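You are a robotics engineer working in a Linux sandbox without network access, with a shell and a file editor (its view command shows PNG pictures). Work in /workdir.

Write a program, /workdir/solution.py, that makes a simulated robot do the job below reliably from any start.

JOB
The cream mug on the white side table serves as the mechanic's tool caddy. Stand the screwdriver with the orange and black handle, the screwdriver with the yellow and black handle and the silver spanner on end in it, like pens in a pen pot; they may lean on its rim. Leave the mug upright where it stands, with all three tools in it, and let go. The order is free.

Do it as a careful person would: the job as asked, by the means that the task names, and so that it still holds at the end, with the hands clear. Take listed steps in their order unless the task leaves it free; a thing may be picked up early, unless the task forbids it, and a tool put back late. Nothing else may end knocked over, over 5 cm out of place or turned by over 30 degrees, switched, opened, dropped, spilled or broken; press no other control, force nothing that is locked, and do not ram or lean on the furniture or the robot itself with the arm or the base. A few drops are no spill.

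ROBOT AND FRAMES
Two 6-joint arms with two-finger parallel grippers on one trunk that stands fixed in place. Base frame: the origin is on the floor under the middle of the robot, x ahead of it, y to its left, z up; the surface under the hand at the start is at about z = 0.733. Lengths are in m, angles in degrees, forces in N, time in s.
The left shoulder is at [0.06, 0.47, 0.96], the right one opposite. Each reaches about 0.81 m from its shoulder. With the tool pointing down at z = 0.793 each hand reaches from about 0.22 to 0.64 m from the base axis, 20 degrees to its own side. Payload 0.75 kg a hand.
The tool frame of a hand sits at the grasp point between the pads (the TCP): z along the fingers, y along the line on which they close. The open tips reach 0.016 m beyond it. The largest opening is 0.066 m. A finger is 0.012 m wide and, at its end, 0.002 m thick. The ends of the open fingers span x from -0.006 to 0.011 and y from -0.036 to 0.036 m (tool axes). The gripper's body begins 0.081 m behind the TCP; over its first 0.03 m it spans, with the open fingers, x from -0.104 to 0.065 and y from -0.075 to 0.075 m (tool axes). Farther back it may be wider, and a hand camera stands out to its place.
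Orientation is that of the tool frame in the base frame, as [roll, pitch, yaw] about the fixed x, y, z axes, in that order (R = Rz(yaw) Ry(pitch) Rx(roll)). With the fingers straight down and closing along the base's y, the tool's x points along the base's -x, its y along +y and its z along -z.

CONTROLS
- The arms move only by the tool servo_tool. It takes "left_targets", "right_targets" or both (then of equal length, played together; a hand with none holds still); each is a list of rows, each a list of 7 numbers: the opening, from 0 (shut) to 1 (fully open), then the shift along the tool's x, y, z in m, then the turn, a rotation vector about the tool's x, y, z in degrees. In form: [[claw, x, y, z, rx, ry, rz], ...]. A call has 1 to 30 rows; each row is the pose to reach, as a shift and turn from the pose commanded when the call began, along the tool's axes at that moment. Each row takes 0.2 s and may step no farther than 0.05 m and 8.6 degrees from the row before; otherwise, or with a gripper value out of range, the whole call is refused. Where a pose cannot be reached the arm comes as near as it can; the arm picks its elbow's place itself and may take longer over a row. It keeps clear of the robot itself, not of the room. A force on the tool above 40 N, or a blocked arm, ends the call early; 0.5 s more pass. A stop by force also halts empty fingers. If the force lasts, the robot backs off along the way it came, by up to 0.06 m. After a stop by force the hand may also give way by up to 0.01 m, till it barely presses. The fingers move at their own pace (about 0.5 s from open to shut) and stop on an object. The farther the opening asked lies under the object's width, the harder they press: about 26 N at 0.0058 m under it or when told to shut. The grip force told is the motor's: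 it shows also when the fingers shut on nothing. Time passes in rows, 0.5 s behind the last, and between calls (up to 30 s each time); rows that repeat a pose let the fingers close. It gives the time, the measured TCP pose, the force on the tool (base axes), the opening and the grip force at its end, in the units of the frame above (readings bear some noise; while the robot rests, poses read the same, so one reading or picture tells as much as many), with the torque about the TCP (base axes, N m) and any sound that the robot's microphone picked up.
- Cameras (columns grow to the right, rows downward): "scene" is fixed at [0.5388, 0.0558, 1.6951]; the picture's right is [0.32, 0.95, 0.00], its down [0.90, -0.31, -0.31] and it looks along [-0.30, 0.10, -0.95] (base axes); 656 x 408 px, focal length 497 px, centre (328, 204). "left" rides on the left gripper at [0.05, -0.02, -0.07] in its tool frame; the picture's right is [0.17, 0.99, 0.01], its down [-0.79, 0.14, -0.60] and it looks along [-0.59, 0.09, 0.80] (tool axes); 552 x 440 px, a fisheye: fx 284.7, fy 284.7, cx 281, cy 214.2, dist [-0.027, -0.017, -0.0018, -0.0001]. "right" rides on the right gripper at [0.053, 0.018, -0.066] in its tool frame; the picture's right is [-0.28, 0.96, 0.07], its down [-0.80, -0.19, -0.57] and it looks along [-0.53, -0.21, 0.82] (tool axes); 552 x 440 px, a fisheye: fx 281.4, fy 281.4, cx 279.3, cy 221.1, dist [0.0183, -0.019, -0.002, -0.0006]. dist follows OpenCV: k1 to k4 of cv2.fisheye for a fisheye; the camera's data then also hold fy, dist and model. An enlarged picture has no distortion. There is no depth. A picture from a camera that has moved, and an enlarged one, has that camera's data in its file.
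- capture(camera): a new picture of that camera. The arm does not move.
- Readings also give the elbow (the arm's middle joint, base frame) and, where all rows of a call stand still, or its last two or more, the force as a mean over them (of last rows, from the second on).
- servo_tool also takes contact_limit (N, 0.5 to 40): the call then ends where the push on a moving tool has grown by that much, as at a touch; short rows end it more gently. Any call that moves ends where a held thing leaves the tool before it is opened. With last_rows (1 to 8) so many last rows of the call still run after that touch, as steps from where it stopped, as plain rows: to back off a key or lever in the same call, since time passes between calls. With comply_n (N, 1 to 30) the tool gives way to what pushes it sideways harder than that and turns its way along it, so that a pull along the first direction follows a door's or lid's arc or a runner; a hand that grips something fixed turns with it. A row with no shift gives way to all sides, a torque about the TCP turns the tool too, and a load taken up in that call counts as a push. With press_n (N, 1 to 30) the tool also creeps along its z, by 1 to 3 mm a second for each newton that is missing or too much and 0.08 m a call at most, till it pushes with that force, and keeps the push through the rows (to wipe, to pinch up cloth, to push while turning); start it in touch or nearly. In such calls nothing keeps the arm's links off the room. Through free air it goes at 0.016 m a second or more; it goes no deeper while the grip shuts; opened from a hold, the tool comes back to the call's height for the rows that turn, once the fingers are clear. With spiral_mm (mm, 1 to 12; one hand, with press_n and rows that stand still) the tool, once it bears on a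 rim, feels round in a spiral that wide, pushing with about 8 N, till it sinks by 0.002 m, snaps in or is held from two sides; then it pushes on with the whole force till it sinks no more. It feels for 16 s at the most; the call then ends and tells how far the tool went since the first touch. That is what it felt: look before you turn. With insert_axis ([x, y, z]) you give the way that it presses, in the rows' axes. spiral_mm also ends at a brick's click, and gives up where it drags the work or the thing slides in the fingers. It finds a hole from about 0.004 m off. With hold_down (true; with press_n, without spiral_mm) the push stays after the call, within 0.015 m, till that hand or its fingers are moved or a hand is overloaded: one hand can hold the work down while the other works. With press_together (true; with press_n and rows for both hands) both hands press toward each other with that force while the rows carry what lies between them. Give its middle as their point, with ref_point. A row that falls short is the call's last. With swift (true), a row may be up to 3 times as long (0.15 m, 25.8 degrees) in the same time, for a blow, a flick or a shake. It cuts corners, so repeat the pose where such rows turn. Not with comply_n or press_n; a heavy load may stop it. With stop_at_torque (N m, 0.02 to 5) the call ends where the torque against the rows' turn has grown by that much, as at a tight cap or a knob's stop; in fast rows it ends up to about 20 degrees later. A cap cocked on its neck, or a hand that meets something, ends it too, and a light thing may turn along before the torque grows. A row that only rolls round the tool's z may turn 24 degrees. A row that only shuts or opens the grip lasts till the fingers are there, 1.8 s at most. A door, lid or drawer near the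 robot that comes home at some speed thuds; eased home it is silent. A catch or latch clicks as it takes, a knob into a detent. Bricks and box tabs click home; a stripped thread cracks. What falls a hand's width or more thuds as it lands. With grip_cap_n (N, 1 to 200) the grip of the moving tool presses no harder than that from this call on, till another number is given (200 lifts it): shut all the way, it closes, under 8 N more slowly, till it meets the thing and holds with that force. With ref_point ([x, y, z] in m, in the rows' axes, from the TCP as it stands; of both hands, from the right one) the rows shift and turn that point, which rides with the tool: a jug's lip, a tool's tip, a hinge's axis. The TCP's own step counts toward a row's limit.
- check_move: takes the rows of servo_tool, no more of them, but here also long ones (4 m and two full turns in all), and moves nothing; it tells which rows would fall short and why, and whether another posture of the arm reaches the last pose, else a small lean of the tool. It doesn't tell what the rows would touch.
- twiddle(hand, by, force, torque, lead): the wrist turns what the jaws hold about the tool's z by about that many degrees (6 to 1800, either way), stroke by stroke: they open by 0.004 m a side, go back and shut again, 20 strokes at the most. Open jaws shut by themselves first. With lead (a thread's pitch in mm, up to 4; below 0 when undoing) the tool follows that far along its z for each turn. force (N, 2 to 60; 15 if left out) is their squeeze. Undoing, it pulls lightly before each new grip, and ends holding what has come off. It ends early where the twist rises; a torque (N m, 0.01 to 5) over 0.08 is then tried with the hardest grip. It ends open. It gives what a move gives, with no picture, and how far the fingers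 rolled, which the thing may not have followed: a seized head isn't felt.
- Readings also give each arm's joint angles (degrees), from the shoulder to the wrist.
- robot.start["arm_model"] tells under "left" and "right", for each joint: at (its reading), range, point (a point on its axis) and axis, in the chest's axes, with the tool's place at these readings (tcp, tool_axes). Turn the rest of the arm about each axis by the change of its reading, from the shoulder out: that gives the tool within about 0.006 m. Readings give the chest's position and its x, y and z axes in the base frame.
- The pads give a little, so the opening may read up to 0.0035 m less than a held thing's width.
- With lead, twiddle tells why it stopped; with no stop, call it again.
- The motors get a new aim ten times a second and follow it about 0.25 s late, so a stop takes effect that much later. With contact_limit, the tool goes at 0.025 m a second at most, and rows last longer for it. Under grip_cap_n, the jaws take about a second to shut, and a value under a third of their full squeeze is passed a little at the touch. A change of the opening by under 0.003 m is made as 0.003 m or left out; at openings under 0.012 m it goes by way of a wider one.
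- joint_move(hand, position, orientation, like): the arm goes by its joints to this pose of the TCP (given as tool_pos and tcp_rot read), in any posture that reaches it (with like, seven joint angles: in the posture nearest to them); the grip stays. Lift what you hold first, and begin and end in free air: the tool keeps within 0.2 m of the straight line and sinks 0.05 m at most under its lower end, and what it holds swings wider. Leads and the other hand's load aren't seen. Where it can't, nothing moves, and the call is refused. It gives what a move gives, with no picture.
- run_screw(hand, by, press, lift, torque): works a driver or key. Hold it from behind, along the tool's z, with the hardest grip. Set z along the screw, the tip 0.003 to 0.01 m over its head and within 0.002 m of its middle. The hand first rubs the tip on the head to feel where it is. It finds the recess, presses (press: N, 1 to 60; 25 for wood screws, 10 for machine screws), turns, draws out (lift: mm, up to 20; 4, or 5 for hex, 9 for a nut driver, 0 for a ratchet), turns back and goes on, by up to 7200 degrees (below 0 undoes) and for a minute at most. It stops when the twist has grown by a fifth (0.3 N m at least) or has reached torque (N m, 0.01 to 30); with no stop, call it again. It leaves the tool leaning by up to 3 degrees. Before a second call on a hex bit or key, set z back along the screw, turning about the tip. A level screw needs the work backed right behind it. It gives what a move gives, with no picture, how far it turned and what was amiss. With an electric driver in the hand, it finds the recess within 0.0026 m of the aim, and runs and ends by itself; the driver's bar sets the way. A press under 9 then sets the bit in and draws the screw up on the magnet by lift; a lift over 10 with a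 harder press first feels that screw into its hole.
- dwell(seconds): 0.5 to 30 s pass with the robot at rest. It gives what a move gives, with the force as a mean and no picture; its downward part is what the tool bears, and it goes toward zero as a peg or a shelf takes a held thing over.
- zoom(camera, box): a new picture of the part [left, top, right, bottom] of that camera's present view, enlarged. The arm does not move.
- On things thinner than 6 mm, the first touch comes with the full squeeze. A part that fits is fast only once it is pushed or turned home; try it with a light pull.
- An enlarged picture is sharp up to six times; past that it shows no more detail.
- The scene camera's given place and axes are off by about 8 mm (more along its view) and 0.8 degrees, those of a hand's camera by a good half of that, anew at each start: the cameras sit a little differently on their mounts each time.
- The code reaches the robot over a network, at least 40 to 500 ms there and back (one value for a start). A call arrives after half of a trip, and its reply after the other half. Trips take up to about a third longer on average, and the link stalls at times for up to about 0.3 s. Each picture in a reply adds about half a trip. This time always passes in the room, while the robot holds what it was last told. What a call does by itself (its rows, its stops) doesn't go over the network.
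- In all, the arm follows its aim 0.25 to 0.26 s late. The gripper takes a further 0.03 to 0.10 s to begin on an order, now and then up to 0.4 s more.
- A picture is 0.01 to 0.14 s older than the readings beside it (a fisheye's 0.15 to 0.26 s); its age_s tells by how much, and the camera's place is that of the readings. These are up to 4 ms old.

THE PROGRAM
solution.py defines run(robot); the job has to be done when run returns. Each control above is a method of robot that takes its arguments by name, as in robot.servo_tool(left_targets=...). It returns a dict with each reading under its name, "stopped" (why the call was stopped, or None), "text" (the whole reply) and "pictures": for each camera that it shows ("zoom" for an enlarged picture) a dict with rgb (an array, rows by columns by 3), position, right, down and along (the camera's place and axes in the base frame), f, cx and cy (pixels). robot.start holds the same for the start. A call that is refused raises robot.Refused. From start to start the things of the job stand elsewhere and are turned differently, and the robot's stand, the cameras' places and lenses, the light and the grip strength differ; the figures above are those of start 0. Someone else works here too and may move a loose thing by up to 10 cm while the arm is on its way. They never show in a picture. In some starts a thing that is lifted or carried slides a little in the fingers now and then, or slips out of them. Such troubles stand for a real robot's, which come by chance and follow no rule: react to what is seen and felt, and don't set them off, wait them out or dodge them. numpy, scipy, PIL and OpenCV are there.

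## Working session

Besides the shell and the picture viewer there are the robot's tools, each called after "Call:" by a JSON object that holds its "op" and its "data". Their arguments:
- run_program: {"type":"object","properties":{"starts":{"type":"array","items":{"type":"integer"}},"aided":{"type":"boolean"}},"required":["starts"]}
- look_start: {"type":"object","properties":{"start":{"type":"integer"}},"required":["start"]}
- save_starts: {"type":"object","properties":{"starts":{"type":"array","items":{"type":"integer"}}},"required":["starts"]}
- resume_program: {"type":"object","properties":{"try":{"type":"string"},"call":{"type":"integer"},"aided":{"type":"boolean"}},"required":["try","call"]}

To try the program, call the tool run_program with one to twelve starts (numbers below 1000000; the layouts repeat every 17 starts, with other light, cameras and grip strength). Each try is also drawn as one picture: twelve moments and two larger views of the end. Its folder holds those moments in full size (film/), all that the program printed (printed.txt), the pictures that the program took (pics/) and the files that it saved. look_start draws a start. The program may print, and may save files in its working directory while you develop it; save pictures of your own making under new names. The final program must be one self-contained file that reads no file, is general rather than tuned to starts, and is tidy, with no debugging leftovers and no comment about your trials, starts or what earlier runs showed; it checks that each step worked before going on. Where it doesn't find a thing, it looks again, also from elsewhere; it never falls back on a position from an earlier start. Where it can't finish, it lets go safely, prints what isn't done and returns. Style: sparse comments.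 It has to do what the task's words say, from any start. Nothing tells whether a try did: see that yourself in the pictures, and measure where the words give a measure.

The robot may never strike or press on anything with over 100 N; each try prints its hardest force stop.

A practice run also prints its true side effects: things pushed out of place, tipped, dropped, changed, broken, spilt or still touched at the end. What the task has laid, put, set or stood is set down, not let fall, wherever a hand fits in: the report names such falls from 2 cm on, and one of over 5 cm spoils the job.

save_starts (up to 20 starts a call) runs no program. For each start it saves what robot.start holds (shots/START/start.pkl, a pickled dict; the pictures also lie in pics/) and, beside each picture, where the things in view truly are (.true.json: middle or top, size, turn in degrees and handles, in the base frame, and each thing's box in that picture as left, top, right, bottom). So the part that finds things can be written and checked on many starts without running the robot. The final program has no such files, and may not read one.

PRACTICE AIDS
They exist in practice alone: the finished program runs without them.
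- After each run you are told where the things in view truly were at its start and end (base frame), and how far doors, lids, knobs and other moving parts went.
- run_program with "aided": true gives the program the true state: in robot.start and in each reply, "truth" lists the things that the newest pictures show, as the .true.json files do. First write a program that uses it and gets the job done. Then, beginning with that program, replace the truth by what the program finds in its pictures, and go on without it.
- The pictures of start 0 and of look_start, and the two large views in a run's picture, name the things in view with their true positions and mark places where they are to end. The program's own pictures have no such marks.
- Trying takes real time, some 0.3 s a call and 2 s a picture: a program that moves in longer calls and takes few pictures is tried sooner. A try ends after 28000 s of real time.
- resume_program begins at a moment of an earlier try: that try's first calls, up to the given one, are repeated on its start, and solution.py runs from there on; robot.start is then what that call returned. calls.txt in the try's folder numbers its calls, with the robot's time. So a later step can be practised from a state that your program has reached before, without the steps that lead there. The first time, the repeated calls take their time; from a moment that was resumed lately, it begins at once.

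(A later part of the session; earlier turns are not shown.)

Call:
{"op": "run_program", "data": {"starts": [0,2,3,5,6,10,11,12,13,14,15,16], "aided": true}}

```text
start 0: the program ran to its end; ended at 302 s after 164 calls; force stops 0; side effects: none; picture: runs/008_start0/film.png
truly, at the start (base frame, m): cross screwdriver middle [0.399, -0.02, 0.749], turned -167.0 degrees; rod pot top [0.405, 0.3, 0.74], turned 152.0 degrees; cross screwdriver middle [0.506, 0.2, 0.749], turned 164.0 degrees; spanner middle [0.319, 0.448, 0.737], turned 143.0 degrees; mug middle [0.389, 0.308, 0.781], turned 152.0 degrees
truly, at the end (base frame, m): cross screwdriver middle [0.396, 0.319, 0.832], turned -30.0 degrees; rod pot top [0.405, 0.3, 0.74], turned 152.0 degrees; cross screwdriver middle [0.422, 0.318, 0.827], turned -150.0 degrees; spanner middle [0.404, 0.278, 0.813], turned -102.0 degrees
Setback: stopped in row 1 (left hand): the held thing left the tool; the commanded pose is now the measured one
All three tools stand in the mug.

start 2: the program ran to its end; ended at 280 s after 143 calls; force stops 0; side effects: none; picture: runs/008_start2/film.png
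truly, at the start (base frame, m): cross screwdriver middle [0.277, 0.099, 0.741], turned -14.0 degrees; rod pot top [0.27, 0.273, 0.732], turned -141.0 degrees; cross screwdriver middle [0.52, 0.021, 0.741], turned 93.0 degrees; spanner middle [0.488, 0.36, 0.729], turned 23.0 degrees; mug middle [0.256, 0.261, 0.773], turned -141.0 degrees
truly, at the end (base frame, m): cross screwdriver middle [0.274, 0.256, 0.823], turned 112.0 degrees; cross screwdriver middle [0.287, 0.295, 0.821], turned -157.0 degrees; spanner middle [0.253, 0.26, 0.806], turned -157.0 degrees
Setback: stopped in row 4 (left hand): the held thing left the tool; the commanded pose is now the measured one
All three tools stand in the mug.

start 3: the program ran to its end; ended at 201 s after 109 calls; force stops 0; side effects: none; picture: runs/008_start3/film.png
truly, at the start (base frame, m): cross screwdriver middle [0.278, -0.031, 0.754], turned -162.0 degrees; rod pot top [0.368, 0.247, 0.746], turned 177.0 degrees; cross screwdriver middle [0.452, -0.088, 0.754], turned -66.0 degrees; spanner middle [0.503, 0.198, 0.743], turned 135.0 degrees; mug middle [0.35, 0.248, 0.786], turned 177.0 degrees
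truly, at the end (base frame, m): cross screwdriver middle [0.381, 0.235, 0.836], turned 135.0 degrees; rod pot top [0.368, 0.247, 0.746], turned 177.0 degrees; cross screwdriver middle [0.375, 0.263, 0.837], turned -128.0 degrees; spanner middle [0.362, 0.226, 0.819], turned -118.0 degrees
All three tools stand in the mug.

start 5: the program ran to its end; ended at 266 s after 139 calls; force stops 0; side effects: none; picture: runs/008_start5/film.png
truly, at the start (base frame, m): cross screwdriver middle [0.458, 0.028, 0.741], turned -25.0 degrees; rod pot top [0.373, 0.181, 0.733], turned -12.0 degrees; cross screwdriver middle [0.51, -0.072, 0.741], turned 4.0 degrees; spanner middle [0.404, 0.383, 0.729], turned -77.0 degrees; mug middle [0.391, 0.177, 0.773], turned -12.0 degrees
truly, at the end (base frame, m): cross screwdriver middle [0.389, 0.163, 0.82], turned 161.0 degrees; rod pot top [0.373, 0.181, 0.733], turned -12.0 degrees; cross screwdriver middle [0.363, 0.166, 0.823], turned 64.0 degrees; spanner middle [0.391, 0.193, 0.806], turned 46.0 degrees
Setback: the yellow screwdriver lies askew in the fingers
Setback: stopped in row 1 (left hand): the held thing left the tool; the commanded pose is now the measured one
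Setback: stopped in row 6 (left hand): the held thing left the tool; the commanded pose is now the measured one
All three tools stand in the mug.

start 6: the program ran to its end; ended at 226 s after 123 calls; force stops 0; side effects: none; picture: runs/008_start6/film.png
truly, at the start (base frame, m): cross screwdriver middle [0.25, -0.127, 0.749], turned 175.0 degrees; rod pot top [0.366, 0.015, 0.74], turned -4.0 degrees; cross screwdriver middle [0.468, -0.353, 0.749], turned 83.0 degrees; spanner middle [0.594, 0.06, 0.737], turned 124.0 degrees; mug middle [0.384, 0.014, 0.781], turned -4.0 degrees
truly, at the end (base frame, m): cross screwdriver middle [0.353, 0.028, 0.831], turned -60.0 degrees; rod pot top [0.366, 0.015, 0.74], turned -4.0 degrees; cross screwdriver middle [0.349, -0.013, 0.831], turned 31.0 degrees; spanner middle [0.388, 0.016, 0.813], turned -11.0 degrees
Setback: stopped in row 9 (right hand): the held thing left the tool; the commanded pose is now the measured one
Setback: stopped in row 4 (right hand): the held thing left the tool; the commanded pose is now the measured one
All three tools stand in the mug.

start 10: the program ran to its end; ended at 261 s after 129 calls; force stops 0; side effects: none; picture: runs/008_start10/film.png
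truly, at the start (base frame, m): cross screwdriver middle [0.297, 0.096, 0.742], turned -55.0 degrees; rod pot top [0.309, 0.283, 0.734], turned 180.0 degrees; cross screwdriver middle [0.509, 0.047, 0.742], turned 157.0 degrees; spanner middle [0.325, 0.439, 0.731], turned -12.0 degrees; mug middle [0.291, 0.284, 0.774], turned 180.0 degrees
truly, at the end (base frame, m): cross screwdriver middle [0.328, 0.294, 0.823], turned -156.0 degrees; rod pot top [0.312, 0.287, 0.734], turned 179.0 degrees; cross screwdriver middle [0.301, 0.273, 0.824], turned 62.0 degrees; spanner middle [0.325, 0.305, 0.807], turned 71.0 degrees
All three tools stand in the mug.

start 11: the program ran to its end; ended at 286 s after 135 calls; force stops 0; side effects: none; picture: runs/008_start11/film.png
truly, at the start (base frame, m): cross screwdriver middle [0.417, -0.072, 0.745], turned 82.0 degrees; rod pot top [0.423, 0.27, 0.737], turned 144.0 degrees; cross screwdriver middle [0.517, -0.065, 0.745], turned -96.0 degrees; spanner middle [0.591, 0.462, 0.734], turned 175.0 degrees; mug middle [0.408, 0.28, 0.777], turned 144.0 degrees
truly, at the end (base frame, m): cross screwdriver middle [0.443, 0.277, 0.829], turned 160.0 degrees; rod pot top [0.423, 0.27, 0.737], turned 144.0 degrees; cross screwdriver middle [0.407, 0.265, 0.827], turned 8.0 degrees; spanner middle [0.411, 0.252, 0.81], turned -115.0 degrees
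Setback: the orange screwdriver is not where it was
All three tools stand in the mug.

start 12: the program ran to its end; ended at 337 s after 149 calls; force stops 1, the hardest at 40 N; side effects: none; picture: runs/008_start12/film.png
truly, at the start (base frame, m): cross screwdriver middle [0.288, 0.026, 0.75], turned 113.0 degrees; rod pot top [0.492, 0.148, 0.742], turned -100.0 degrees; cross screwdriver middle [0.537, -0.01, 0.75], turned 179.0 degrees; spanner middle [0.504, 0.251, 0.738], turned -14.0 degrees; mug middle [0.489, 0.13, 0.782], turned -100.0 degrees
truly, at the end (base frame, m): cross screwdriver middle [0.507, 0.157, 0.832], turned -128.0 degrees; rod pot top [0.492, 0.148, 0.742], turned -100.0 degrees; cross screwdriver middle [0.499, 0.126, 0.836], turned 125.0 degrees; spanner middle [0.513, 0.14, 0.815], turned -38.0 degrees
Setback: the spanner is not where it was
Setback: stopped in row 3 (left hand): the force on the tool passed its limit at 40 N (the readings are from after the stop); the commanded pose is now the measured one
All three tools stand in the mug.

start 13: the program ran to its end; ended at 206 s after 110 calls; force stops 0; side effects: none; picture: runs/008_start13/film.png
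truly, at the start (base frame, m): cross screwdriver middle [0.266, -0.005, 0.756], turned 170.0 degrees; rod pot top [0.24, 0.229, 0.748], turned 29.0 degrees; cross screwdriver middle [0.546, 0.031, 0.756], turned 41.0 degrees; spanner middle [0.528, 0.366, 0.745], turned -43.0 degrees; mug middle [0.255, 0.237, 0.788], turned 29.0 degrees
truly, at the end (base frame, m): cross screwdriver middle [0.215, 0.219, 0.839], turned 60.0 degrees; cross screwdriver middle [0.257, 0.257, 0.837], turned -119.0 degrees; spanner middle [0.236, 0.207, 0.822], turned -59.0 degrees
All three tools stand in the mug.

start 14: the program ran to its end; ended at 664 s after 280 calls; force stops 0; side effects: none; picture: runs/008_start14/film.png
truly, at the start (base frame, m): cross screwdriver middle [0.349, -0.056, 0.755], turned -88.0 degrees; rod pot top [0.338, 0.249, 0.747], turned 137.0 degrees; cross screwdriver middle [0.539, -0.004, 0.755], turned 41.0 degrees; spanner middle [0.518, 0.192, 0.744], turned 151.0 degrees; mug middle [0.325, 0.261, 0.787], turned 137.0 degrees
truly, at the end (base frame, m): cross screwdriver middle [0.353, 0.239, 0.837], turned 133.0 degrees; cross screwdriver middle [0.321, 0.229, 0.836], turned -117.0 degrees; spanner middle [0.32, 0.238, 0.819], turned -146.0 degrees
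Setback: stopped in row 5 (left hand): the held thing left the tool; the commanded pose is now the measured one
Not found: orange screwdriver
Setback: no further tool is in sight and within reach
Not found: spanner, orange screwdriver
Setback: no further tool is in sight and within reach
Not found: orange screwdriver
Setback: no further tool is in sight and within reach
Not found: spanner, orange screwdriver
Setback: no further tool is in sight and within reach
Not found: orange screwdriver
Setback: no further tool is in sight and within reach
Not found: orange screwdriver
Setback: no further tool is in sight and within reach
Not found: spanner, orange screwdriver
Setback: no further tool is in sight and within reach
Not found: orange screwdriver
Setback: no further tool is in sight and within reach
Not found: spanner, orange screwdriver
Setback: no further tool is in sight and within reach
Not found: orange screwdriver
Setback: no further tool is in sight and within reach
Not done: not seen in the mug: orange screwdriver

start 15: the program ran to its end; ended at 215 s after 126 calls; force stops 0; side effects: none; picture: runs/008_start15/film.png
truly, at the start (base frame, m): cross screwdriver middle [0.259, 0.054, 0.757], turned -85.0 degrees; rod pot top [0.305, 0.235, 0.749], turned 83.0 degrees; cross screwdriver middle [0.58, 0.061, 0.757], turned -52.0 degrees; spanner middle [0.464, 0.455, 0.746], turned -2.0 degrees; mug middle [0.307, 0.253, 0.789], turned 83.0 degrees
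truly, at the end (base frame, m): cross screwdriver middle [0.292, 0.224, 0.839], turned 38.0 degrees; rod pot top [0.305, 0.235, 0.749], turned 83.0 degrees; cross screwdriver middle [0.32, 0.248, 0.84], turned -163.0 degrees; spanner middle [0.319, 0.218, 0.822], turned -45.0 degrees
Setback: stopped in row 7 (left hand): the held thing left the tool; the commanded pose is now the measured one
All three tools stand in the mug.

start 16: the program ran to its end; ended at 377 s after 153 calls; force stops 0; side effects: none; picture: runs/008_start16/film.png
truly, at the start (base frame, m): cross screwdriver middle [0.379, -0.066, 0.756], turned 103.0 degrees; rod pot top [0.468, 0.214, 0.747], turned -177.0 degrees; cross screwdriver middle [0.507, -0.157, 0.756], turned 79.0 degrees; spanner middle [0.522, 0.356, 0.744], turned 24.0 degrees; mug middle [0.45, 0.214, 0.788], turned -177.0 degrees
truly, at the end (base frame, m): cross screwdriver middle [0.476, 0.233, 0.838], turned -142.0 degrees; rod pot top [0.468, 0.215, 0.747], turned -177.0 degrees; cross screwdriver middle [0.457, 0.203, 0.838], turned 41.0 degrees; spanner middle [0.462, 0.195, 0.82], turned -104.0 degrees
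Setback: the spanner is not where it was
All three tools stand in the mug.
```

```bash
cd /workdir && ls && ls runs | tail -20 && wc -l src/*.py && cat src/f_job.py
```

```text
dev
pics
runs
shots
solution.py
src
start0
tmp
007_start12
007_start13
007_start14
007_start2
007_start3
007_start5
007_start6
007_start7
008_start0
008_start10
008_start11
008_start12
008_start13
008_start14
008_start15
008_start16
008_start2
008_start3
008_start5
008_start6
  106 src/a_geom.py
  171 src/b_world.py
  150 src/c_arm.py
  390 src/d_view.py
  175 src/e_plan.py
  250 src/f_job.py
 1242 total
# ---------------------------------------------------------------- the job

OUTLOOKS = ((0.33, 0.4, 0), (0.35, 0.12, -25), (0.47, 0.25, -150))


def check(stopped):
    if stopped:
        raise Setback(stopped)


class Job:
    def __init__(self, robot):
        self.robot, self.world = robot, World()
        self.arms = {hand: Arm(robot, hand) for hand in HANDS}
        self.whites = {}
        self.seen_in_mug = set()
        self.attempts = dict.fromkeys(KINDS, 0)
        self.relays = dict.fromkeys(KINDS, 0)

    def view(self, camera, over_table=False):
        picture = self.robot.capture(camera=camera)["pictures"][camera]
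        view = View(picture, None if over_table else self.whites[camera])
        self.whites[camera] = view.white
        if camera in self.arms:
            self.arms[camera].place_camera(view)
        else:
            view.move(self.world.scene_error)
        return view

    def close_up(self, camera, view, middle, radius):
        half = np.minimum(radius * view.focal[0] / norm(middle - view.eye), view.size / 2)
        centre = np.clip(view.project(middle), half, view.size - half)
        box = [int(v) for v in (*(centre - half), *(centre + half))]
        near = View(self.robot.zoom(camera=camera, box=box)["pictures"]["zoom"], view.white)
        near.move(view.moved)
        return near

    def park(self, but=None):
        for arm in self.arms.values():
            if arm is not but and np.abs(arm.q - arm.parking).max() > 0.15:
                check(arm.follow(route(self.world, arm, arm.parking)))

    def travel(self, arm, q):
        self.park(but=arm)
        if arm.held is None:
            arm.opening = FULL_OPENING
        check(arm.follow(route(self.world, arm, q)))

    def outlooks(self):
        """Views of the table: the scene camera's, then the hands' from several places."""
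        self.world.overview = self.view("scene", over_table=True)
        yield "scene", self.world.overview
        for hand, (x, y, yaw) in itertools.product(HANDS, OUTLOOKS):
            p = np.array([x, SIDE[hand] * y, self.world.height + 0.28])
            self.travel(self.arms[hand], inverse(hand, p, turn(UP, SIDE[hand] * yaw) @ FINGERS_DOWN))
            yield hand, self.view(hand, over_table=True)

    def survey(self):
        """Find the mug and each tool, on the table or in the mug."""
        world = self.world
        self.park()
        missing, world.lying, self.seen_in_mug = ["mug", *KINDS], {}, set()
        for camera, view in self.outlooks():
            mug, match = find_mug(view, world.height)
            near = self.close_up(camera, view, mug + 0.11 * UP, 0.125) if match > 0.3 else None
            if near and "mug" in missing:
                rim = view.on_plane(view.project(mug + MUG_HEIGHT * UP), world.height + MUG_HEIGHT)
                world.mug, world.mug_handle = rim - MUG_HEIGHT * UP, find_handle(near, mug)
                missing.remove("mug")
            missing = [name for name in missing if name == "mug" or not self.locate(name, view, near, mug)]
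            if not missing:
                return
        print("Not found:", ", ".join(missing))
        if "mug" in missing:
            raise Setback("the mug is not seen standing upright")

    def locate(self, name, view, near, mug):
        world, kind = self.world, KINDS[name]
        lying, on_table = find_lying(view, name, world.height)
        standing, in_mug = find_standing(near, name, mug) if near else (None, 0)
        if on_table > max(kind.sure_match, in_mug):
            world.lying[name] = flat_tool(name, lying.at(kind.length / 2), bearing(lying.axis), world.height)
            world.standing.pop(name, None)
            return True
        if in_mug > kind.sure_match:
            world.standing[name] = standing.shifted(world.mug - mug)
        if in_mug > kind.likely_match and name in world.standing:
            self.seen_in_mug.add(name)
        return name in self.seen_in_mug

    def close_in(self, arm, tool, grasp):
        """Bring the open fingers just over a lying tool in two looks; returns it as seen, and levelled."""
        self.travel(arm, plan_hover(self.world, arm.hand, tool, grasp))
        thickness = 2 * tool.kind.axis_height
        for first, reach, above in ((True, [0.045, 0.045, 0.025, 10, 7], 0.022 + 0.7 * thickness),
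                                    (False, [0.014, 0.014, 0.012, 5, 7], 0.011 + 0.6 * thickness)):
            view = self.view(arm.hand, over_table=first)
            seen, match = refit_tool(view, tool, grasp.station, reach, [0.02, 0.02, 0.1, 0.02, 0.05], True)
            if match < 0.8 * tool.kind.sure_match:
                raise Setback(f"the {tool.name} is not where it was")
            tool = seen.turned_to(turn(UP, bearing(seen.axis)) @ turn(Y, tool.kind.droop), grasp.station)
            arm.opening = FULL_OPENING if first else tool.kind.opening
            arm.way_out = grasp.pose(tool, 0.07)
            level = (arm.p - grasp.pose(tool)[0])[2] - 0.015
            if level > 0.06:
                check(arm.line(*grasp.pose(tool, level)))
            check(arm.line(*grasp.pose(tool, above)))
        return seen, tool

    def pick(self, arm, expected, grasp):
        world, name = self.world, expected.name
        seen, tool = self.close_in(arm, expected, grasp)
        up = tool.axes @ grasp.back
        arm.line(*grasp.pose(tool, 0.011), speed=0.04)
        arm.press(-up, 3, 12)
        if (arm.p - grasp.pose(tool)[0]) @ up > 0.015:
            raise Setback(f"the fingers did not get round the {name}")
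        table = arm.p[2] + (fingertips(arm.width) @ arm.R[2]).min()
        arm.grip(0.0, rows=5)
        if abs(arm.width - 2 * tool.kind.radius(grasp.station)) > 0.006:
            raise Setback(f"the fingers missed the {name}")

        # The pads have centred the tool and squared it up.
        held = seen.seen_from(arm.p, arm.R)
        held = held.turned_to(frame(unit(held.axis * [1, 0, 1]), np.sign(held.axes[1, 1]) * Y), grasp.station)
        arm.held, arm.grasp = held.shifted(-held.end[1] * Y), grasp
        del world.lying[name]
        drift = np.clip(0.5 * (tool.at(grasp.station) - expected.at(grasp.station)), -0.015, 0.015)
        world.correct(np.r_[drift[:2], np.clip(table - world.height, -0.012, 0.012)])

        overhang = PLATE_FRONT + 0.025 - min(tool.end[0], tool.tip[0])
        if overhang > 0:
            check(arm.line(arm.p + 0.012 * UP))
            check(arm.line(arm.p + overhang * X))
        check(arm.line(arm.p + 0.04 * UP))
        arm.way_out = None
        if not self.look_at_held(arm, self.view(arm.hand)):
            raise Setback(f"the {name} lies askew in the fingers")

    def look_at_held(self, arm, view):
        held = arm.held.carried_to(arm.p, arm.R)
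        reach, stiffness = [0.015, 0.004, 0.008, 3, 12], [0.03, 0.06, 0.06, 0.06, 0.1]
        seen, match = refit_tool(view, held, arm.grasp.station, reach, stiffness, False)
        if match > held.kind.sure_match:
            arm.held = seen.seen_from(arm.p, arm.R)
        return match > 0.6 * held.kind.sure_match

    def lay_down(self, arm, taker):
        world, grasp = self.world, arm.grasp
        place, _ = plan_place(world, arm.hand, arm.held.carried_to(arm.p, arm.R), grasp, taker)
        if place is None:
            raise Setback("there is no room on the table")
        self.travel(arm, inverse(arm.hand, *grasp.pose(place, 0.06)))
        arm.way_out = grasp.pose(place, 0.06)
        check(arm.line(*grasp.pose(place, 0.015)))
        arm.press(-UP, 3, 12)
        arm.grip(place.kind.opening)
        arm.held, world.lying[place.name] = None, place
        self.withdraw(arm)

    def sight_mug(self, arm, way):
        fix = MugFix(self.world.mug)
        for further in (0, 0.025, -0.025):
            self.travel(arm, plan_sighting(self.world, arm, *fix.pose(way, arm.held, LOOKS[0]), further))
            view = self.view(arm.hand)
            self.look_at_held(arm, view)
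            if fix.look(view, arm.p) > 0.15:
                return fix
        raise Setback("the mug is not where it was")

    def insert(self, arm):
        world, name = self.world, arm.held.name
        way, cost = plan_insertion(world, arm.hand, arm.held)
        if not np.isfinite(cost):
            raise Setback("the mug is out of reach")
        fix = self.sight_mug(arm, way)
        arm.way_out = fix.pose(way, arm.held, LOOKS[0] - 0.01)
        check(arm.line(*arm.way_out))
        for above in LOOKS[1:]:
            check(arm.line(*fix.pose(way, arm.held, above), speed=0.05))
            view = self.view(arm.hand)
            self.look_at_held(arm, view)
            if fix.look(view, arm.p) < 0.04:
                raise Setback(f"the mug is not under the {name}")
            check(arm.line(*fix.pose(way, arm.held, above - 0.006), speed=0.04))
        check(arm.line(*fix.pose(way, arm.held, 0.012 - MUG_DEPTH), speed=0.03))
        check(arm.press(-UP, 2, 8))
        if (arm.p - fix.pose(way, arm.held, -MUG_DEPTH)[0])[2] > 0.025:
            raise Setback(f"the {name} did not reach the mug's floor")
        arm.grip(min(arm.width + 0.03, FULL_OPENING), rows=8)
        arm.held, world.standing[name] = None, way.outcome(name, world.mug)
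        arm.way_out = arm.p - 0.06 * arm.R[:, 2], arm.R
        self.withdraw(arm)

    def withdraw(self, arm):
        way_out, arm.way_out = arm.way_out, None
        if way_out:
            if arm.held is None and arm.opening == 0:
                arm.grip(min(arm.width + 0.03, FULL_OPENING))
            check(arm.line(*way_out, speed=0.05))

    def free_hands(self):
        for arm in self.arms.values():
            self.withdraw(arm)
            if arm.held is not None:
                self.lay_down(arm, arm.hand)

    def advance(self):
        """Put the next tool into the mug, or move it to where it can be picked up for that."""
        world = self.world
        for name in sorted(world.lying, key=lambda name: (self.attempts[name] // 5, list(KINDS).index(name))):
            step = plan_step(world, world.lying[name], self.relays[name])
            if step is None:
                continue
            hand, grasp, taker = step
            self.attempts[name] += 1
            self.pick(self.arms[hand], world.lying[name], grasp)
            if taker:
                self.lay_down(self.arms[hand], taker)
                self.relays[name] += 1
            else:
                self.relays[name] = 0
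                self.insert(self.arms[hand])
                world.setbacks = 0
            return
        raise Setback("no further tool is in sight and within reach")

    def attempt(self, step):
        try:
            step()
        except (Setback, self.robot.Refused) as trouble:
            print("Setback:", trouble)
            self.world.setbacks += 1
            return False
        return True

    def work(self):
        while self.world.setbacks < 10:
            if self.attempt(self.free_hands) and self.attempt(self.survey):
                if len(self.seen_in_mug) == len(KINDS) or sum(self.attempts.values()) > 24:
                    break
                self.attempt(self.advance)
        for step in (self.free_hands, self.park):
            any(self.attempt(step) for _ in range(3))
        left = [name for name in KINDS if name not in self.seen_in_mug]
        print("Not done: not seen in the mug: " + ", ".join(left) if left else "All three tools stand in the mug.")


def run(robot):
    Job(robot).work()
```

```bash
cd /workdir && cat src/a_geom.py src/b_world.py src/c_arm.py
```

```text
"""Stand two screwdrivers and a spanner on end in the mug."""
import itertools
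from dataclasses import dataclass

import cv2
import numpy as np
from scipy.spatial.transform import Rotation

X, Y, UP = np.eye(3)
HANDS = ("left", "right")
SIDE = {"left": 1, "right": -1}
FINGERS_DOWN = np.diag([-1.0, 1, -1])

UPPER_ARM, FOREARM, HAND = np.array([0.05955, 0.0, 0.3]), 0.3, 0.1997
# Tighter than the joints' range: no stretched elbow and no straight wrist.
Q_MIN = np.radians([-130, -80, 36, -170, 16, -171])
Q_MAX = np.radians([130, 64, 165, 170, 121, 171])
PLATE_FRONT, PLATE_TOP = 0.168, 0.835
TABLE_GUESS = 0.733
FULL_OPENING = 0.066

MUG_RADIUS, MUG_INNER, MUG_HEIGHT, MUG_FLOOR = 0.039, 0.035, 0.095, 0.007
MUG_DEPTH = MUG_HEIGHT - MUG_FLOOR


# ---------------------------------------------------------------- geometry

def norm(v):
    return np.linalg.norm(v, axis=-1)


def unit(v):
    return v / np.maximum(norm(v), 1e-12)[..., None]


def turn(axis, degrees):
    a = np.radians(np.asarray(degrees, float))[..., None, None]
    K = np.cross(np.eye(3), axis)
    return np.eye(3) + np.sin(a) * K + (1 - np.cos(a)) * (K @ K)


def apply(R, v):
    return (R @ v[..., None])[..., 0]


def heading(degrees):
    a = np.radians(degrees)
    return np.stack([np.cos(a), np.sin(a), 0 * a], -1)


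def bearing(v):
    return np.degrees(np.arctan2(v[..., 1], v[..., 0]))


def segment_distance(points, a, b):
    t = np.clip((points - a) @ (b - a) / max((b - a) @ (b - a), 1e-12), 0, 1)
    return norm(points - a - t[..., None] * (b - a))


def shoulder(hand):
    return np.array([0.06, 0.47 * SIDE[hand], 0.96])


def forward(hand, q):
    """TCP position, tool axes and elbow for joint angles q (any batch shape)."""
    d = np.degrees(q)
    waist = turn(UP, d[..., 0])
    elbow = shoulder(hand) + waist @ turn(Y, d[..., 1]) @ UPPER_ARM
    fore = waist @ turn(Y, d[..., 1] + d[..., 2])
    R = fore @ turn(UP, d[..., 3]) @ turn(Y, d[..., 4]) @ turn(UP, d[..., 5])
    return elbow + FOREARM * fore[..., 2] + HAND * R[..., 2], R, elbow


def inverse(hand, p, R):
    """Joint angles with the elbow up and the wrist bent forward."""
    w = p - HAND * R[..., 2] - shoulder(hand)
    upper, crank = norm(UPPER_ARM), np.arctan2(UPPER_ARM[0], UPPER_ARM[2])
    bend = np.arccos(np.clip((norm(w) ** 2 - upper ** 2 - FOREARM ** 2) / (2 * upper * FOREARM), -1, 1))
    waist = np.arctan2(w[..., 1], w[..., 0])
    lift = np.arctan2(norm(w[..., :2]), w[..., 2]) - np.arctan2(FOREARM * np.sin(bend), upper + FOREARM * np.cos(bend))
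    fore = turn(UP, np.degrees(waist)) @ turn(Y, np.degrees(lift + bend))
    M = np.swapaxes(fore, -1, -2) @ R
    return np.stack([waist, lift - crank, bend + crank, np.arctan2(M[..., 1, 2], M[..., 0, 2]),
                     np.arccos(np.clip(M[..., 2, 2], -1, 1)), np.arctan2(M[..., 2, 1], -M[..., 2, 0])], -1)


def joint_margin(q):
    return np.degrees(np.minimum(q - Q_MIN, Q_MAX - q).min(-1))


def fingertips(opening):
    return np.array([(x, y * opening / 2, 0.016) for x in (-0.002, 0.008) for y in (1, -1)])


def gripper_balls(hand, opening):
    """Balls (x, y, z, radius) in the tool frame that cover the gripper; the first ten are the fingers."""
    h = opening / 2
    half = [(0.002, h + 0.001, 0.010, 0.006), (0.001, h + 0.003, -0.008, 0.011), (0, h + 0.008, -0.030, 0.018),
            (0.012, h + 0.014, -0.056, 0.019), (-0.012, h + 0.014, -0.056, 0.019),
            (0.009, 0.060, -0.095, 0.023), (-0.009, 0.060, -0.095, 0.023), (0, 0.025, -0.102, 0.034)]
    balls = [(x, s * y, z, r) for x, y, z, r in half for s in (1, -1)]
    return np.array(balls + [(0.056, -0.015 * SIDE[hand], -0.076, 0.017), (-0.089, 0, -0.121, 0.036),
                             (-0.045, 0, -0.125, 0.024), (0, 0, -0.135, 0.035), (0, 0, -0.17, 0.036),
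                             (0, 0, -0.2, 0.04)])


# ---------------------------------------------------------------- the things

@dataclass(frozen=True)
class Kind:
    """A tool's nominal shape and handling; distances run from its upper end (handle's end, spanner's jaw)."""
    length: float
    axis_height: float
    droop: float
    profile: tuple
    opening: float
    lean: float
    sure_match: float
    likely_match: float

    def radius(self, s):
        return np.interp(s, *np.transpose(self.profile))


DRIVER = Kind(length=0.204, axis_height=0.0155, droop=3.3, opening=0.055, lean=21, sure_match=0.68, likely_match=0.63,
              profile=((0, 0.008), (0.003, 0.013), (0.008, 0.016), (0.049, 0.016), (0.061, 0.0155), (0.07, 0.014),
                       (0.081, 0.012), (0.095, 0.013), (0.1, 0.011), (0.1025, 0.003), (0.204, 0.003)))
SPANNER = Kind(length=0.174, axis_height=0.004, droop=0, opening=0.036, lean=25, sure_match=0.45, likely_match=0.22,
               profile=((0, 0.009), (0.007, 0.013), (0.015, 0.015), (0.023, 0.013), (0.029, 0.0095), (0.045, 0.007),
                        (0.152, 0.006), (0.158, 0.009), (0.1635, 0.0105), (0.170, 0.008), (0.174, 0.003)))
KINDS = {"spanner": SPANNER, "yellow screwdriver": DRIVER, "orange screwdriver": DRIVER}


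@dataclass
class Tool:
    """A tool's upper end and its axes: toward the tip, across, and out of its face. May be a batch."""
    name: str
    end: np.ndarray
    axes: np.ndarray

    @property
    def kind(self):
        return KINDS[self.name]

    @property
    def axis(self):
        return self.axes[..., 0]

    @property
    def tip(self):
        return self.at(self.kind.length)

    def at(self, s):
        return self.end + s * self.axis

    def along(self, s):
        return self.end[..., None, :] + np.asarray(s)[:, None] * self.axis[..., None, :]

    def balls(self, count=17):
        s = np.linspace(0.008, self.kind.length - 0.004, count)
        return self.along(s), self.kind.radius(s)

    def distance(self, points):
        thick = 0.09 if self.kind is DRIVER else 0.02
        return np.minimum(segment_distance(points, self.at(0.012), self.at(thick)) - 0.016,
                          segment_distance(points, self.at(thick), self.tip) - self.kind.radius(0.13))

    def __getitem__(self, i):
        return Tool(self.name, self.end[i], self.axes[i])

    def seen_from(self, p, R):
        back = np.swapaxes(R, -1, -2)
        return Tool(self.name, apply(back, self.end - p), back @ self.axes)

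    def carried_to(self, p, R):
        return Tool(self.name, p + apply(R, self.end), R @ self.axes)

    def shifted(self, shift):
        return Tool(self.name, self.end + shift, self.axes)

    def turned_to(self, axes, about):
        return Tool(self.name, self.at(about) - about * axes[..., 0], axes)

    def varied(self, x, about):
        """Shifted by x[:3] along its own axes, then swung by x[3] and pitched by x[4] degrees."""
        axes = self.axes @ turn(UP, x[..., 3]) @ turn(Y, x[..., 4])
        return self.turned_to(axes, about).shifted(apply(self.axes, x[..., :3]))


def flat_tool(name, middle, yaw, table):
    kind = KINDS[name]
    axes = turn(UP, yaw) @ turn(Y, kind.droop)
    middle = middle[..., :1] * X + middle[..., 1:2] * Y + (table + kind.axis_height) * UP
    return Tool(name, middle - kind.length / 2 * heading(yaw) - 0.045 * axes[..., 0] * UP, axes)


def leaning_tool(name, foot, rest):
    """The tool with its tip at foot that passes through the point rest, face up."""
    axis = unit(foot - rest)
    across = unit(np.cross(UP, axis))
    return Tool(name, foot - KINDS[name].length * axis, np.stack([axis, across, np.cross(axis, across)], -1))


class World:
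    """Where the table, the mug and the tools are believed to be."""

    def __init__(self):
        self.height = TABLE_GUESS
        self.overview = None
        self.mug = None
        self.mug_handle = None
        self.lying = {}
        self.standing = {}
        self.scene_error = np.zeros(3)
        self.setbacks = 0
        self.rng = np.random.default_rng(0)

    def correct(self, shift):
        """Move everything by what a hand found the scene camera to be off."""
        self.height += shift[2]
        self.mug = self.mug + shift
        self.scene_error = self.scene_error + shift * [1, 1, 0]
        self.overview.move(shift)
        for tools in (self.lying, self.standing):
            tools.update({name: tool.shifted(shift) for name, tool in tools.items()})

    def choose(self, costs):
        """The index of the least cost; after repeated setbacks chance has a say, so that a retry differs."""
        return (costs - 0.25 * np.clip(self.setbacks - 1, 0, 4) * self.rng.gumbel(size=len(costs))).argmin()

    def gaps(self, centres, radii, skip=()):
        """Free distance from each ball to the nearest thing."""
        x, z = centres[..., 0], centres[..., 2]
        gap = np.ones(x.shape)
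        if "robot" not in skip:
            gap = np.hypot(np.maximum(x - PLATE_FRONT, 0), np.maximum(z - PLATE_TOP, 0))
            for hand in HANDS:
                gap = np.minimum(gap, segment_distance(centres, shoulder(hand), shoulder(hand) - 0.12 * UP) - 0.075)
        if "table" not in skip:
            gap = np.minimum(gap, z - self.height)
        if self.mug is not None and "mug" not in skip:
            out = norm(centres[..., :2] - self.mug[:2]) - MUG_RADIUS
            gap = np.minimum(gap, np.hypot(np.maximum(out, 0), np.maximum(z - self.mug[2] - MUG_HEIGHT, 0)))
            if self.mug_handle is None:
                gap = np.minimum(gap, np.hypot(out - 0.01, z - self.mug[2] - 0.055) - 0.03)
            else:
                gap = np.minimum(gap, norm(centres - self.mug - 0.049 * self.mug_handle - 0.055 * UP) - 0.03)
        for name, tool in {**self.lying, **self.standing}.items():
            if name not in skip:
                gap = np.minimum(gap, tool.distance(centres))
        return gap - radii

    def room_for(self, places):
        """Free distance round a tool laid at each of these places; 0 where bare table isn't seen all round."""
        name = places.name
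        room = self.gaps(*places.balls(7), skip=(name, "table")).min(-1)
        spine = places.along(np.linspace(-0.04, places.kind.length + 0.04, 8))
        ground = np.concatenate([spine + side * places.axes[:, None, :, 1] for side in (-0.05, 0, 0.05)], 1)
        bare = self.overview.colour_at("table", ground, 0.006) > 0.4
        known = self.gaps(ground, 0, skip=("table", "robot")) < 0.03
        return room * (bare | known).all(1)

    def clearance(self, hand, q, opening, held=None, skip=(), on_table=False):
        """Least free distance of the arm, and of what it holds, for each row of joint angles."""
        p, R, elbow = forward(hand, q)
        balls = gripper_balls(hand, opening)
        if held is not None:
            balls = np.vstack([balls, np.column_stack(held.balls())])
        wrist = p - HAND * R[..., 2]
        forearm = wrist[..., None, :] + np.linspace(0.2, 1, 5)[:, None] * (elbow - wrist)[..., None, :]
        centres = np.concatenate([p[..., None, :] + balls[:, :3] @ np.swapaxes(R, -1, -2), forearm], -2)
        radii = np.r_[balls[:, 3], [0.04] * 5]
        fingers = self.gaps(centres[..., :10, :], radii[:10], (*skip, "table") if on_table else skip)
        return np.minimum(fingers.min(-1), self.gaps(centres[..., 10:, :], radii[10:], skip).min(-1))



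# ---------------------------------------------------------------- the arms

class Setback(Exception):
    """A step did not work out; the job is looked at afresh."""


class Arm:
    def __init__(self, robot, hand):
        self.robot, self.hand = robot, hand
        self.signs = np.array([-SIDE[hand], 1, 1, -SIDE[hand], 1, -SIDE[hand]])
        self.parking = np.radians([40 * SIDE[hand], -30, 100, 0, 100, 0])
        self.opening = FULL_OPENING
        self.held = self.grasp = self.way_out = self.camera = None
        self.camera_error, self.camera_match = np.zeros(3), 0.55
        self.read(robot.start)
        self.guess_command()

    def read(self, reply):
        self.p = np.array(reply[self.hand + "_tool_pos"])
        self.R = Rotation.from_euler("xyz", reply[self.hand + "_tcp_rot"], degrees=True).as_matrix()
        self.q = np.radians(np.delete(reply[self.hand + "_joint angles"], 2)) * self.signs
        self.width = reply[self.hand + "_width"]
        if reply["stopped"]:
            self.guess_command()
        if self.width < 0.003 or "left the tool" in (reply["stopped"] or ""):
            self.held = None
        return reply["stopped"]

    def guess_command(self):
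        self.command = self.q - (joint_lag(self.q, 1) + joint_lag(self.q, -1)) / 2

    def place_camera(self, view):
        """Correct a view of this hand's camera for the error of its mount."""
        if self.width > FULL_OPENING - 0.0006:
            error, match = camera_error(view, self.p, self.R)
            if match > self.camera_match:
                self.camera_error, self.camera_match = error, match
        view.move(self.R @ self.camera_error)
        self.camera = (view.eye - self.p) @ self.R

    def send(self, commands, openings, **options):
        """Play joint commands as rows of servo_tool; returns why it stopped, or None."""
        for i in range(0, len(commands), 30):
            p0, R0, _ = forward(self.hand, self.command)
            p, R, _ = forward(self.hand, np.array(commands[i:i + 30]))
            rows = np.c_[np.clip(np.divide(openings[i:i + 30], FULL_OPENING), 0, 1), (p - p0) @ R0,
                         Rotation.from_matrix(R0.T @ R).as_rotvec(degrees=True)]
            self.command = commands[i:i + 30][-1]
            held = self.held
            stopped = self.read(self.robot.servo_tool(**{self.hand + "_targets": rows.tolist()}, **options))
            if stopped or held is not self.held:
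                return stopped or f"the {held.name} slipped out"
        return None

    def follow(self, path, speed=0.2, **options):
        """Move through the joint angles of path, leading each joint by its lag."""
        commands, previous, lag = [self.command], self.q, self.q - self.command
        for q in path:
            moving = np.abs(q - previous) > np.radians(0.12)
            lag = np.where(moving, joint_lag(q, q - previous), lag)
            previous = np.where(moving, q, previous)
            commands.append(q - lag)
        commands = np.array(commands)
        p, R, _ = forward(self.hand, commands)
        shifts = norm(np.diff(p, axis=0))
        turns = np.degrees(Rotation.from_matrix(np.swapaxes(R[:-1], 1, 2) @ R[1:]).magnitude())
        swings = np.degrees(np.abs(np.diff(commands, axis=0)).max(1))
        rows = np.r_[0, np.cumsum(np.max([shifts / (0.2 * speed), turns / 7, swings / 10], 0) + 1e-6)]
        at = np.linspace(0, rows[-1], int(np.ceil(rows[-1])) + 1)[1:]
        commands = np.transpose([np.interp(at, rows, c) for c in commands.T])
        stopped = self.send(commands, [self.opening] * len(commands), **options)
        if not stopped:
            self.command = self.command + 0.7 * (self.q - path[-1])
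        return stopped

    def line(self, p, R=None, speed=0.08, **options):
        path = straight(self.hand, self.p, self.R, p, self.R if R is None else R)
        if joint_margin(path[-1]) < -12 or np.abs(np.diff(np.vstack([self.q, path]), axis=0)).max() > 0.6:
            raise Setback("the arm cannot go there")
        return self.follow(path, speed, **options)

    def press(self, direction, force, rows):
        """Creep along direction till the hand bears on something with that force."""
        axis = (direction @ self.R).tolist()
        stopped = self.send([self.command] * rows, [self.opening] * rows, press_n=force, insert_axis=axis)
        if not stopped:
            self.command = self.q
        return stopped

    def grip(self, opening, rows=3):
        steps = np.r_[np.linspace(min(self.width, FULL_OPENING), opening, rows + 1)[1:], [opening] * 2]
        self.opening = opening
        return self.send([self.command] * len(steps), steps)


def joint_lag(q, direction):
    """How far friction and weight leave each joint from its command after a move that way."""
    reach = norm(UPPER_ARM) * np.sin(q[1] + 0.2) + FOREARM * np.sin(q[1] + q[2])
    rising = [-0.2, 0.2, -0.3, -0.4, -0.5, -0.3]
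    falling = [0.2, 5.2 * reach, 1.0, 0.4, 0.5, 0.3]
    return np.radians(np.where(direction > 0, rising, falling))


def straight(hand, p0, R0, p1, R1):
    """Joint angles along a straight move, without its first pose."""
    twist = Rotation.from_matrix(R0.T @ R1).as_rotvec()
    t = np.linspace(0, 1, int(max(norm(p1 - p0) / 0.008, norm(twist) / 0.04)) + 3)[1:, None]
    return inverse(hand, p0 + t * (p1 - p0), R0 @ Rotation.from_rotvec(t * twist).as_matrix())


def route(world, arm, goal):
    """The lowest clear way to the joint angles goal: up, across and down."""
    def usable(path, margin):
        return np.abs(np.diff(path, axis=0)).max() < 0.3 and joint_margin(path).min() > min(margin, 0) - 4

    def climb(q, shift):
        p, R, _ = forward(arm.hand, q)
        path = np.vstack([q, straight(arm.hand, p, R, p + shift, R)])
        return path if usable(path, joint_margin(q)) else None

    def across(a, b):
        by_joints = np.linspace(a, b, int(np.degrees(np.abs(b - a).max()) / 3) + 2)
        p, R, _ = forward(arm.hand, by_joints)
        direct = inverse(arm.hand, np.linspace(p[0], p[-1], len(p)), R)
        carry = arm.held is not None and usable(np.vstack([a, direct, b]), joint_margin(by_joints).min())
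        return direct if carry else by_joints

    def swing(q, degrees):
        return np.linspace(q, q - np.radians([0, degrees, 0, 0, 0, 0]), degrees // 2 + 1)

    def exits(q):
        ways = [q[None]] + [climb(q, h * UP) for h in (0.05, 0.1, 0.16, 0.24)] + [swing(q, d) for d in (14, 28, 44)]
        return [w for w in ways if w is not None and w[-1, 1] > Q_MIN[1] - 0.3]

    options = []
    for out, back in itertools.product(exits(arm.q), exits(goal)):
        path = np.vstack([out, across(out[-1], back[-1]), back[::-1]])
        gaps = world.clearance(arm.hand, path, max(arm.width, arm.opening), arm.held)
        gone = np.r_[0, np.cumsum(norm(np.diff(forward(arm.hand, path)[0], axis=0)))]
        wanted = np.minimum(0.04, np.minimum(gaps[0] + 0.15 * gone, gaps[-1] + 0.15 * (gone[-1] - gone)) - 0.004)
        lack = max((wanted - gaps).max(), 0)
        options.append((gone[-1] + 40 * lack, lack, path))
        if lack == 0 and len(options) == 1:
            break
    _, lack, path = min(options, key=lambda o: o[0])
    if lack > 0.025:
        raise Setback("there is no clear way")
    return path[1:]
```

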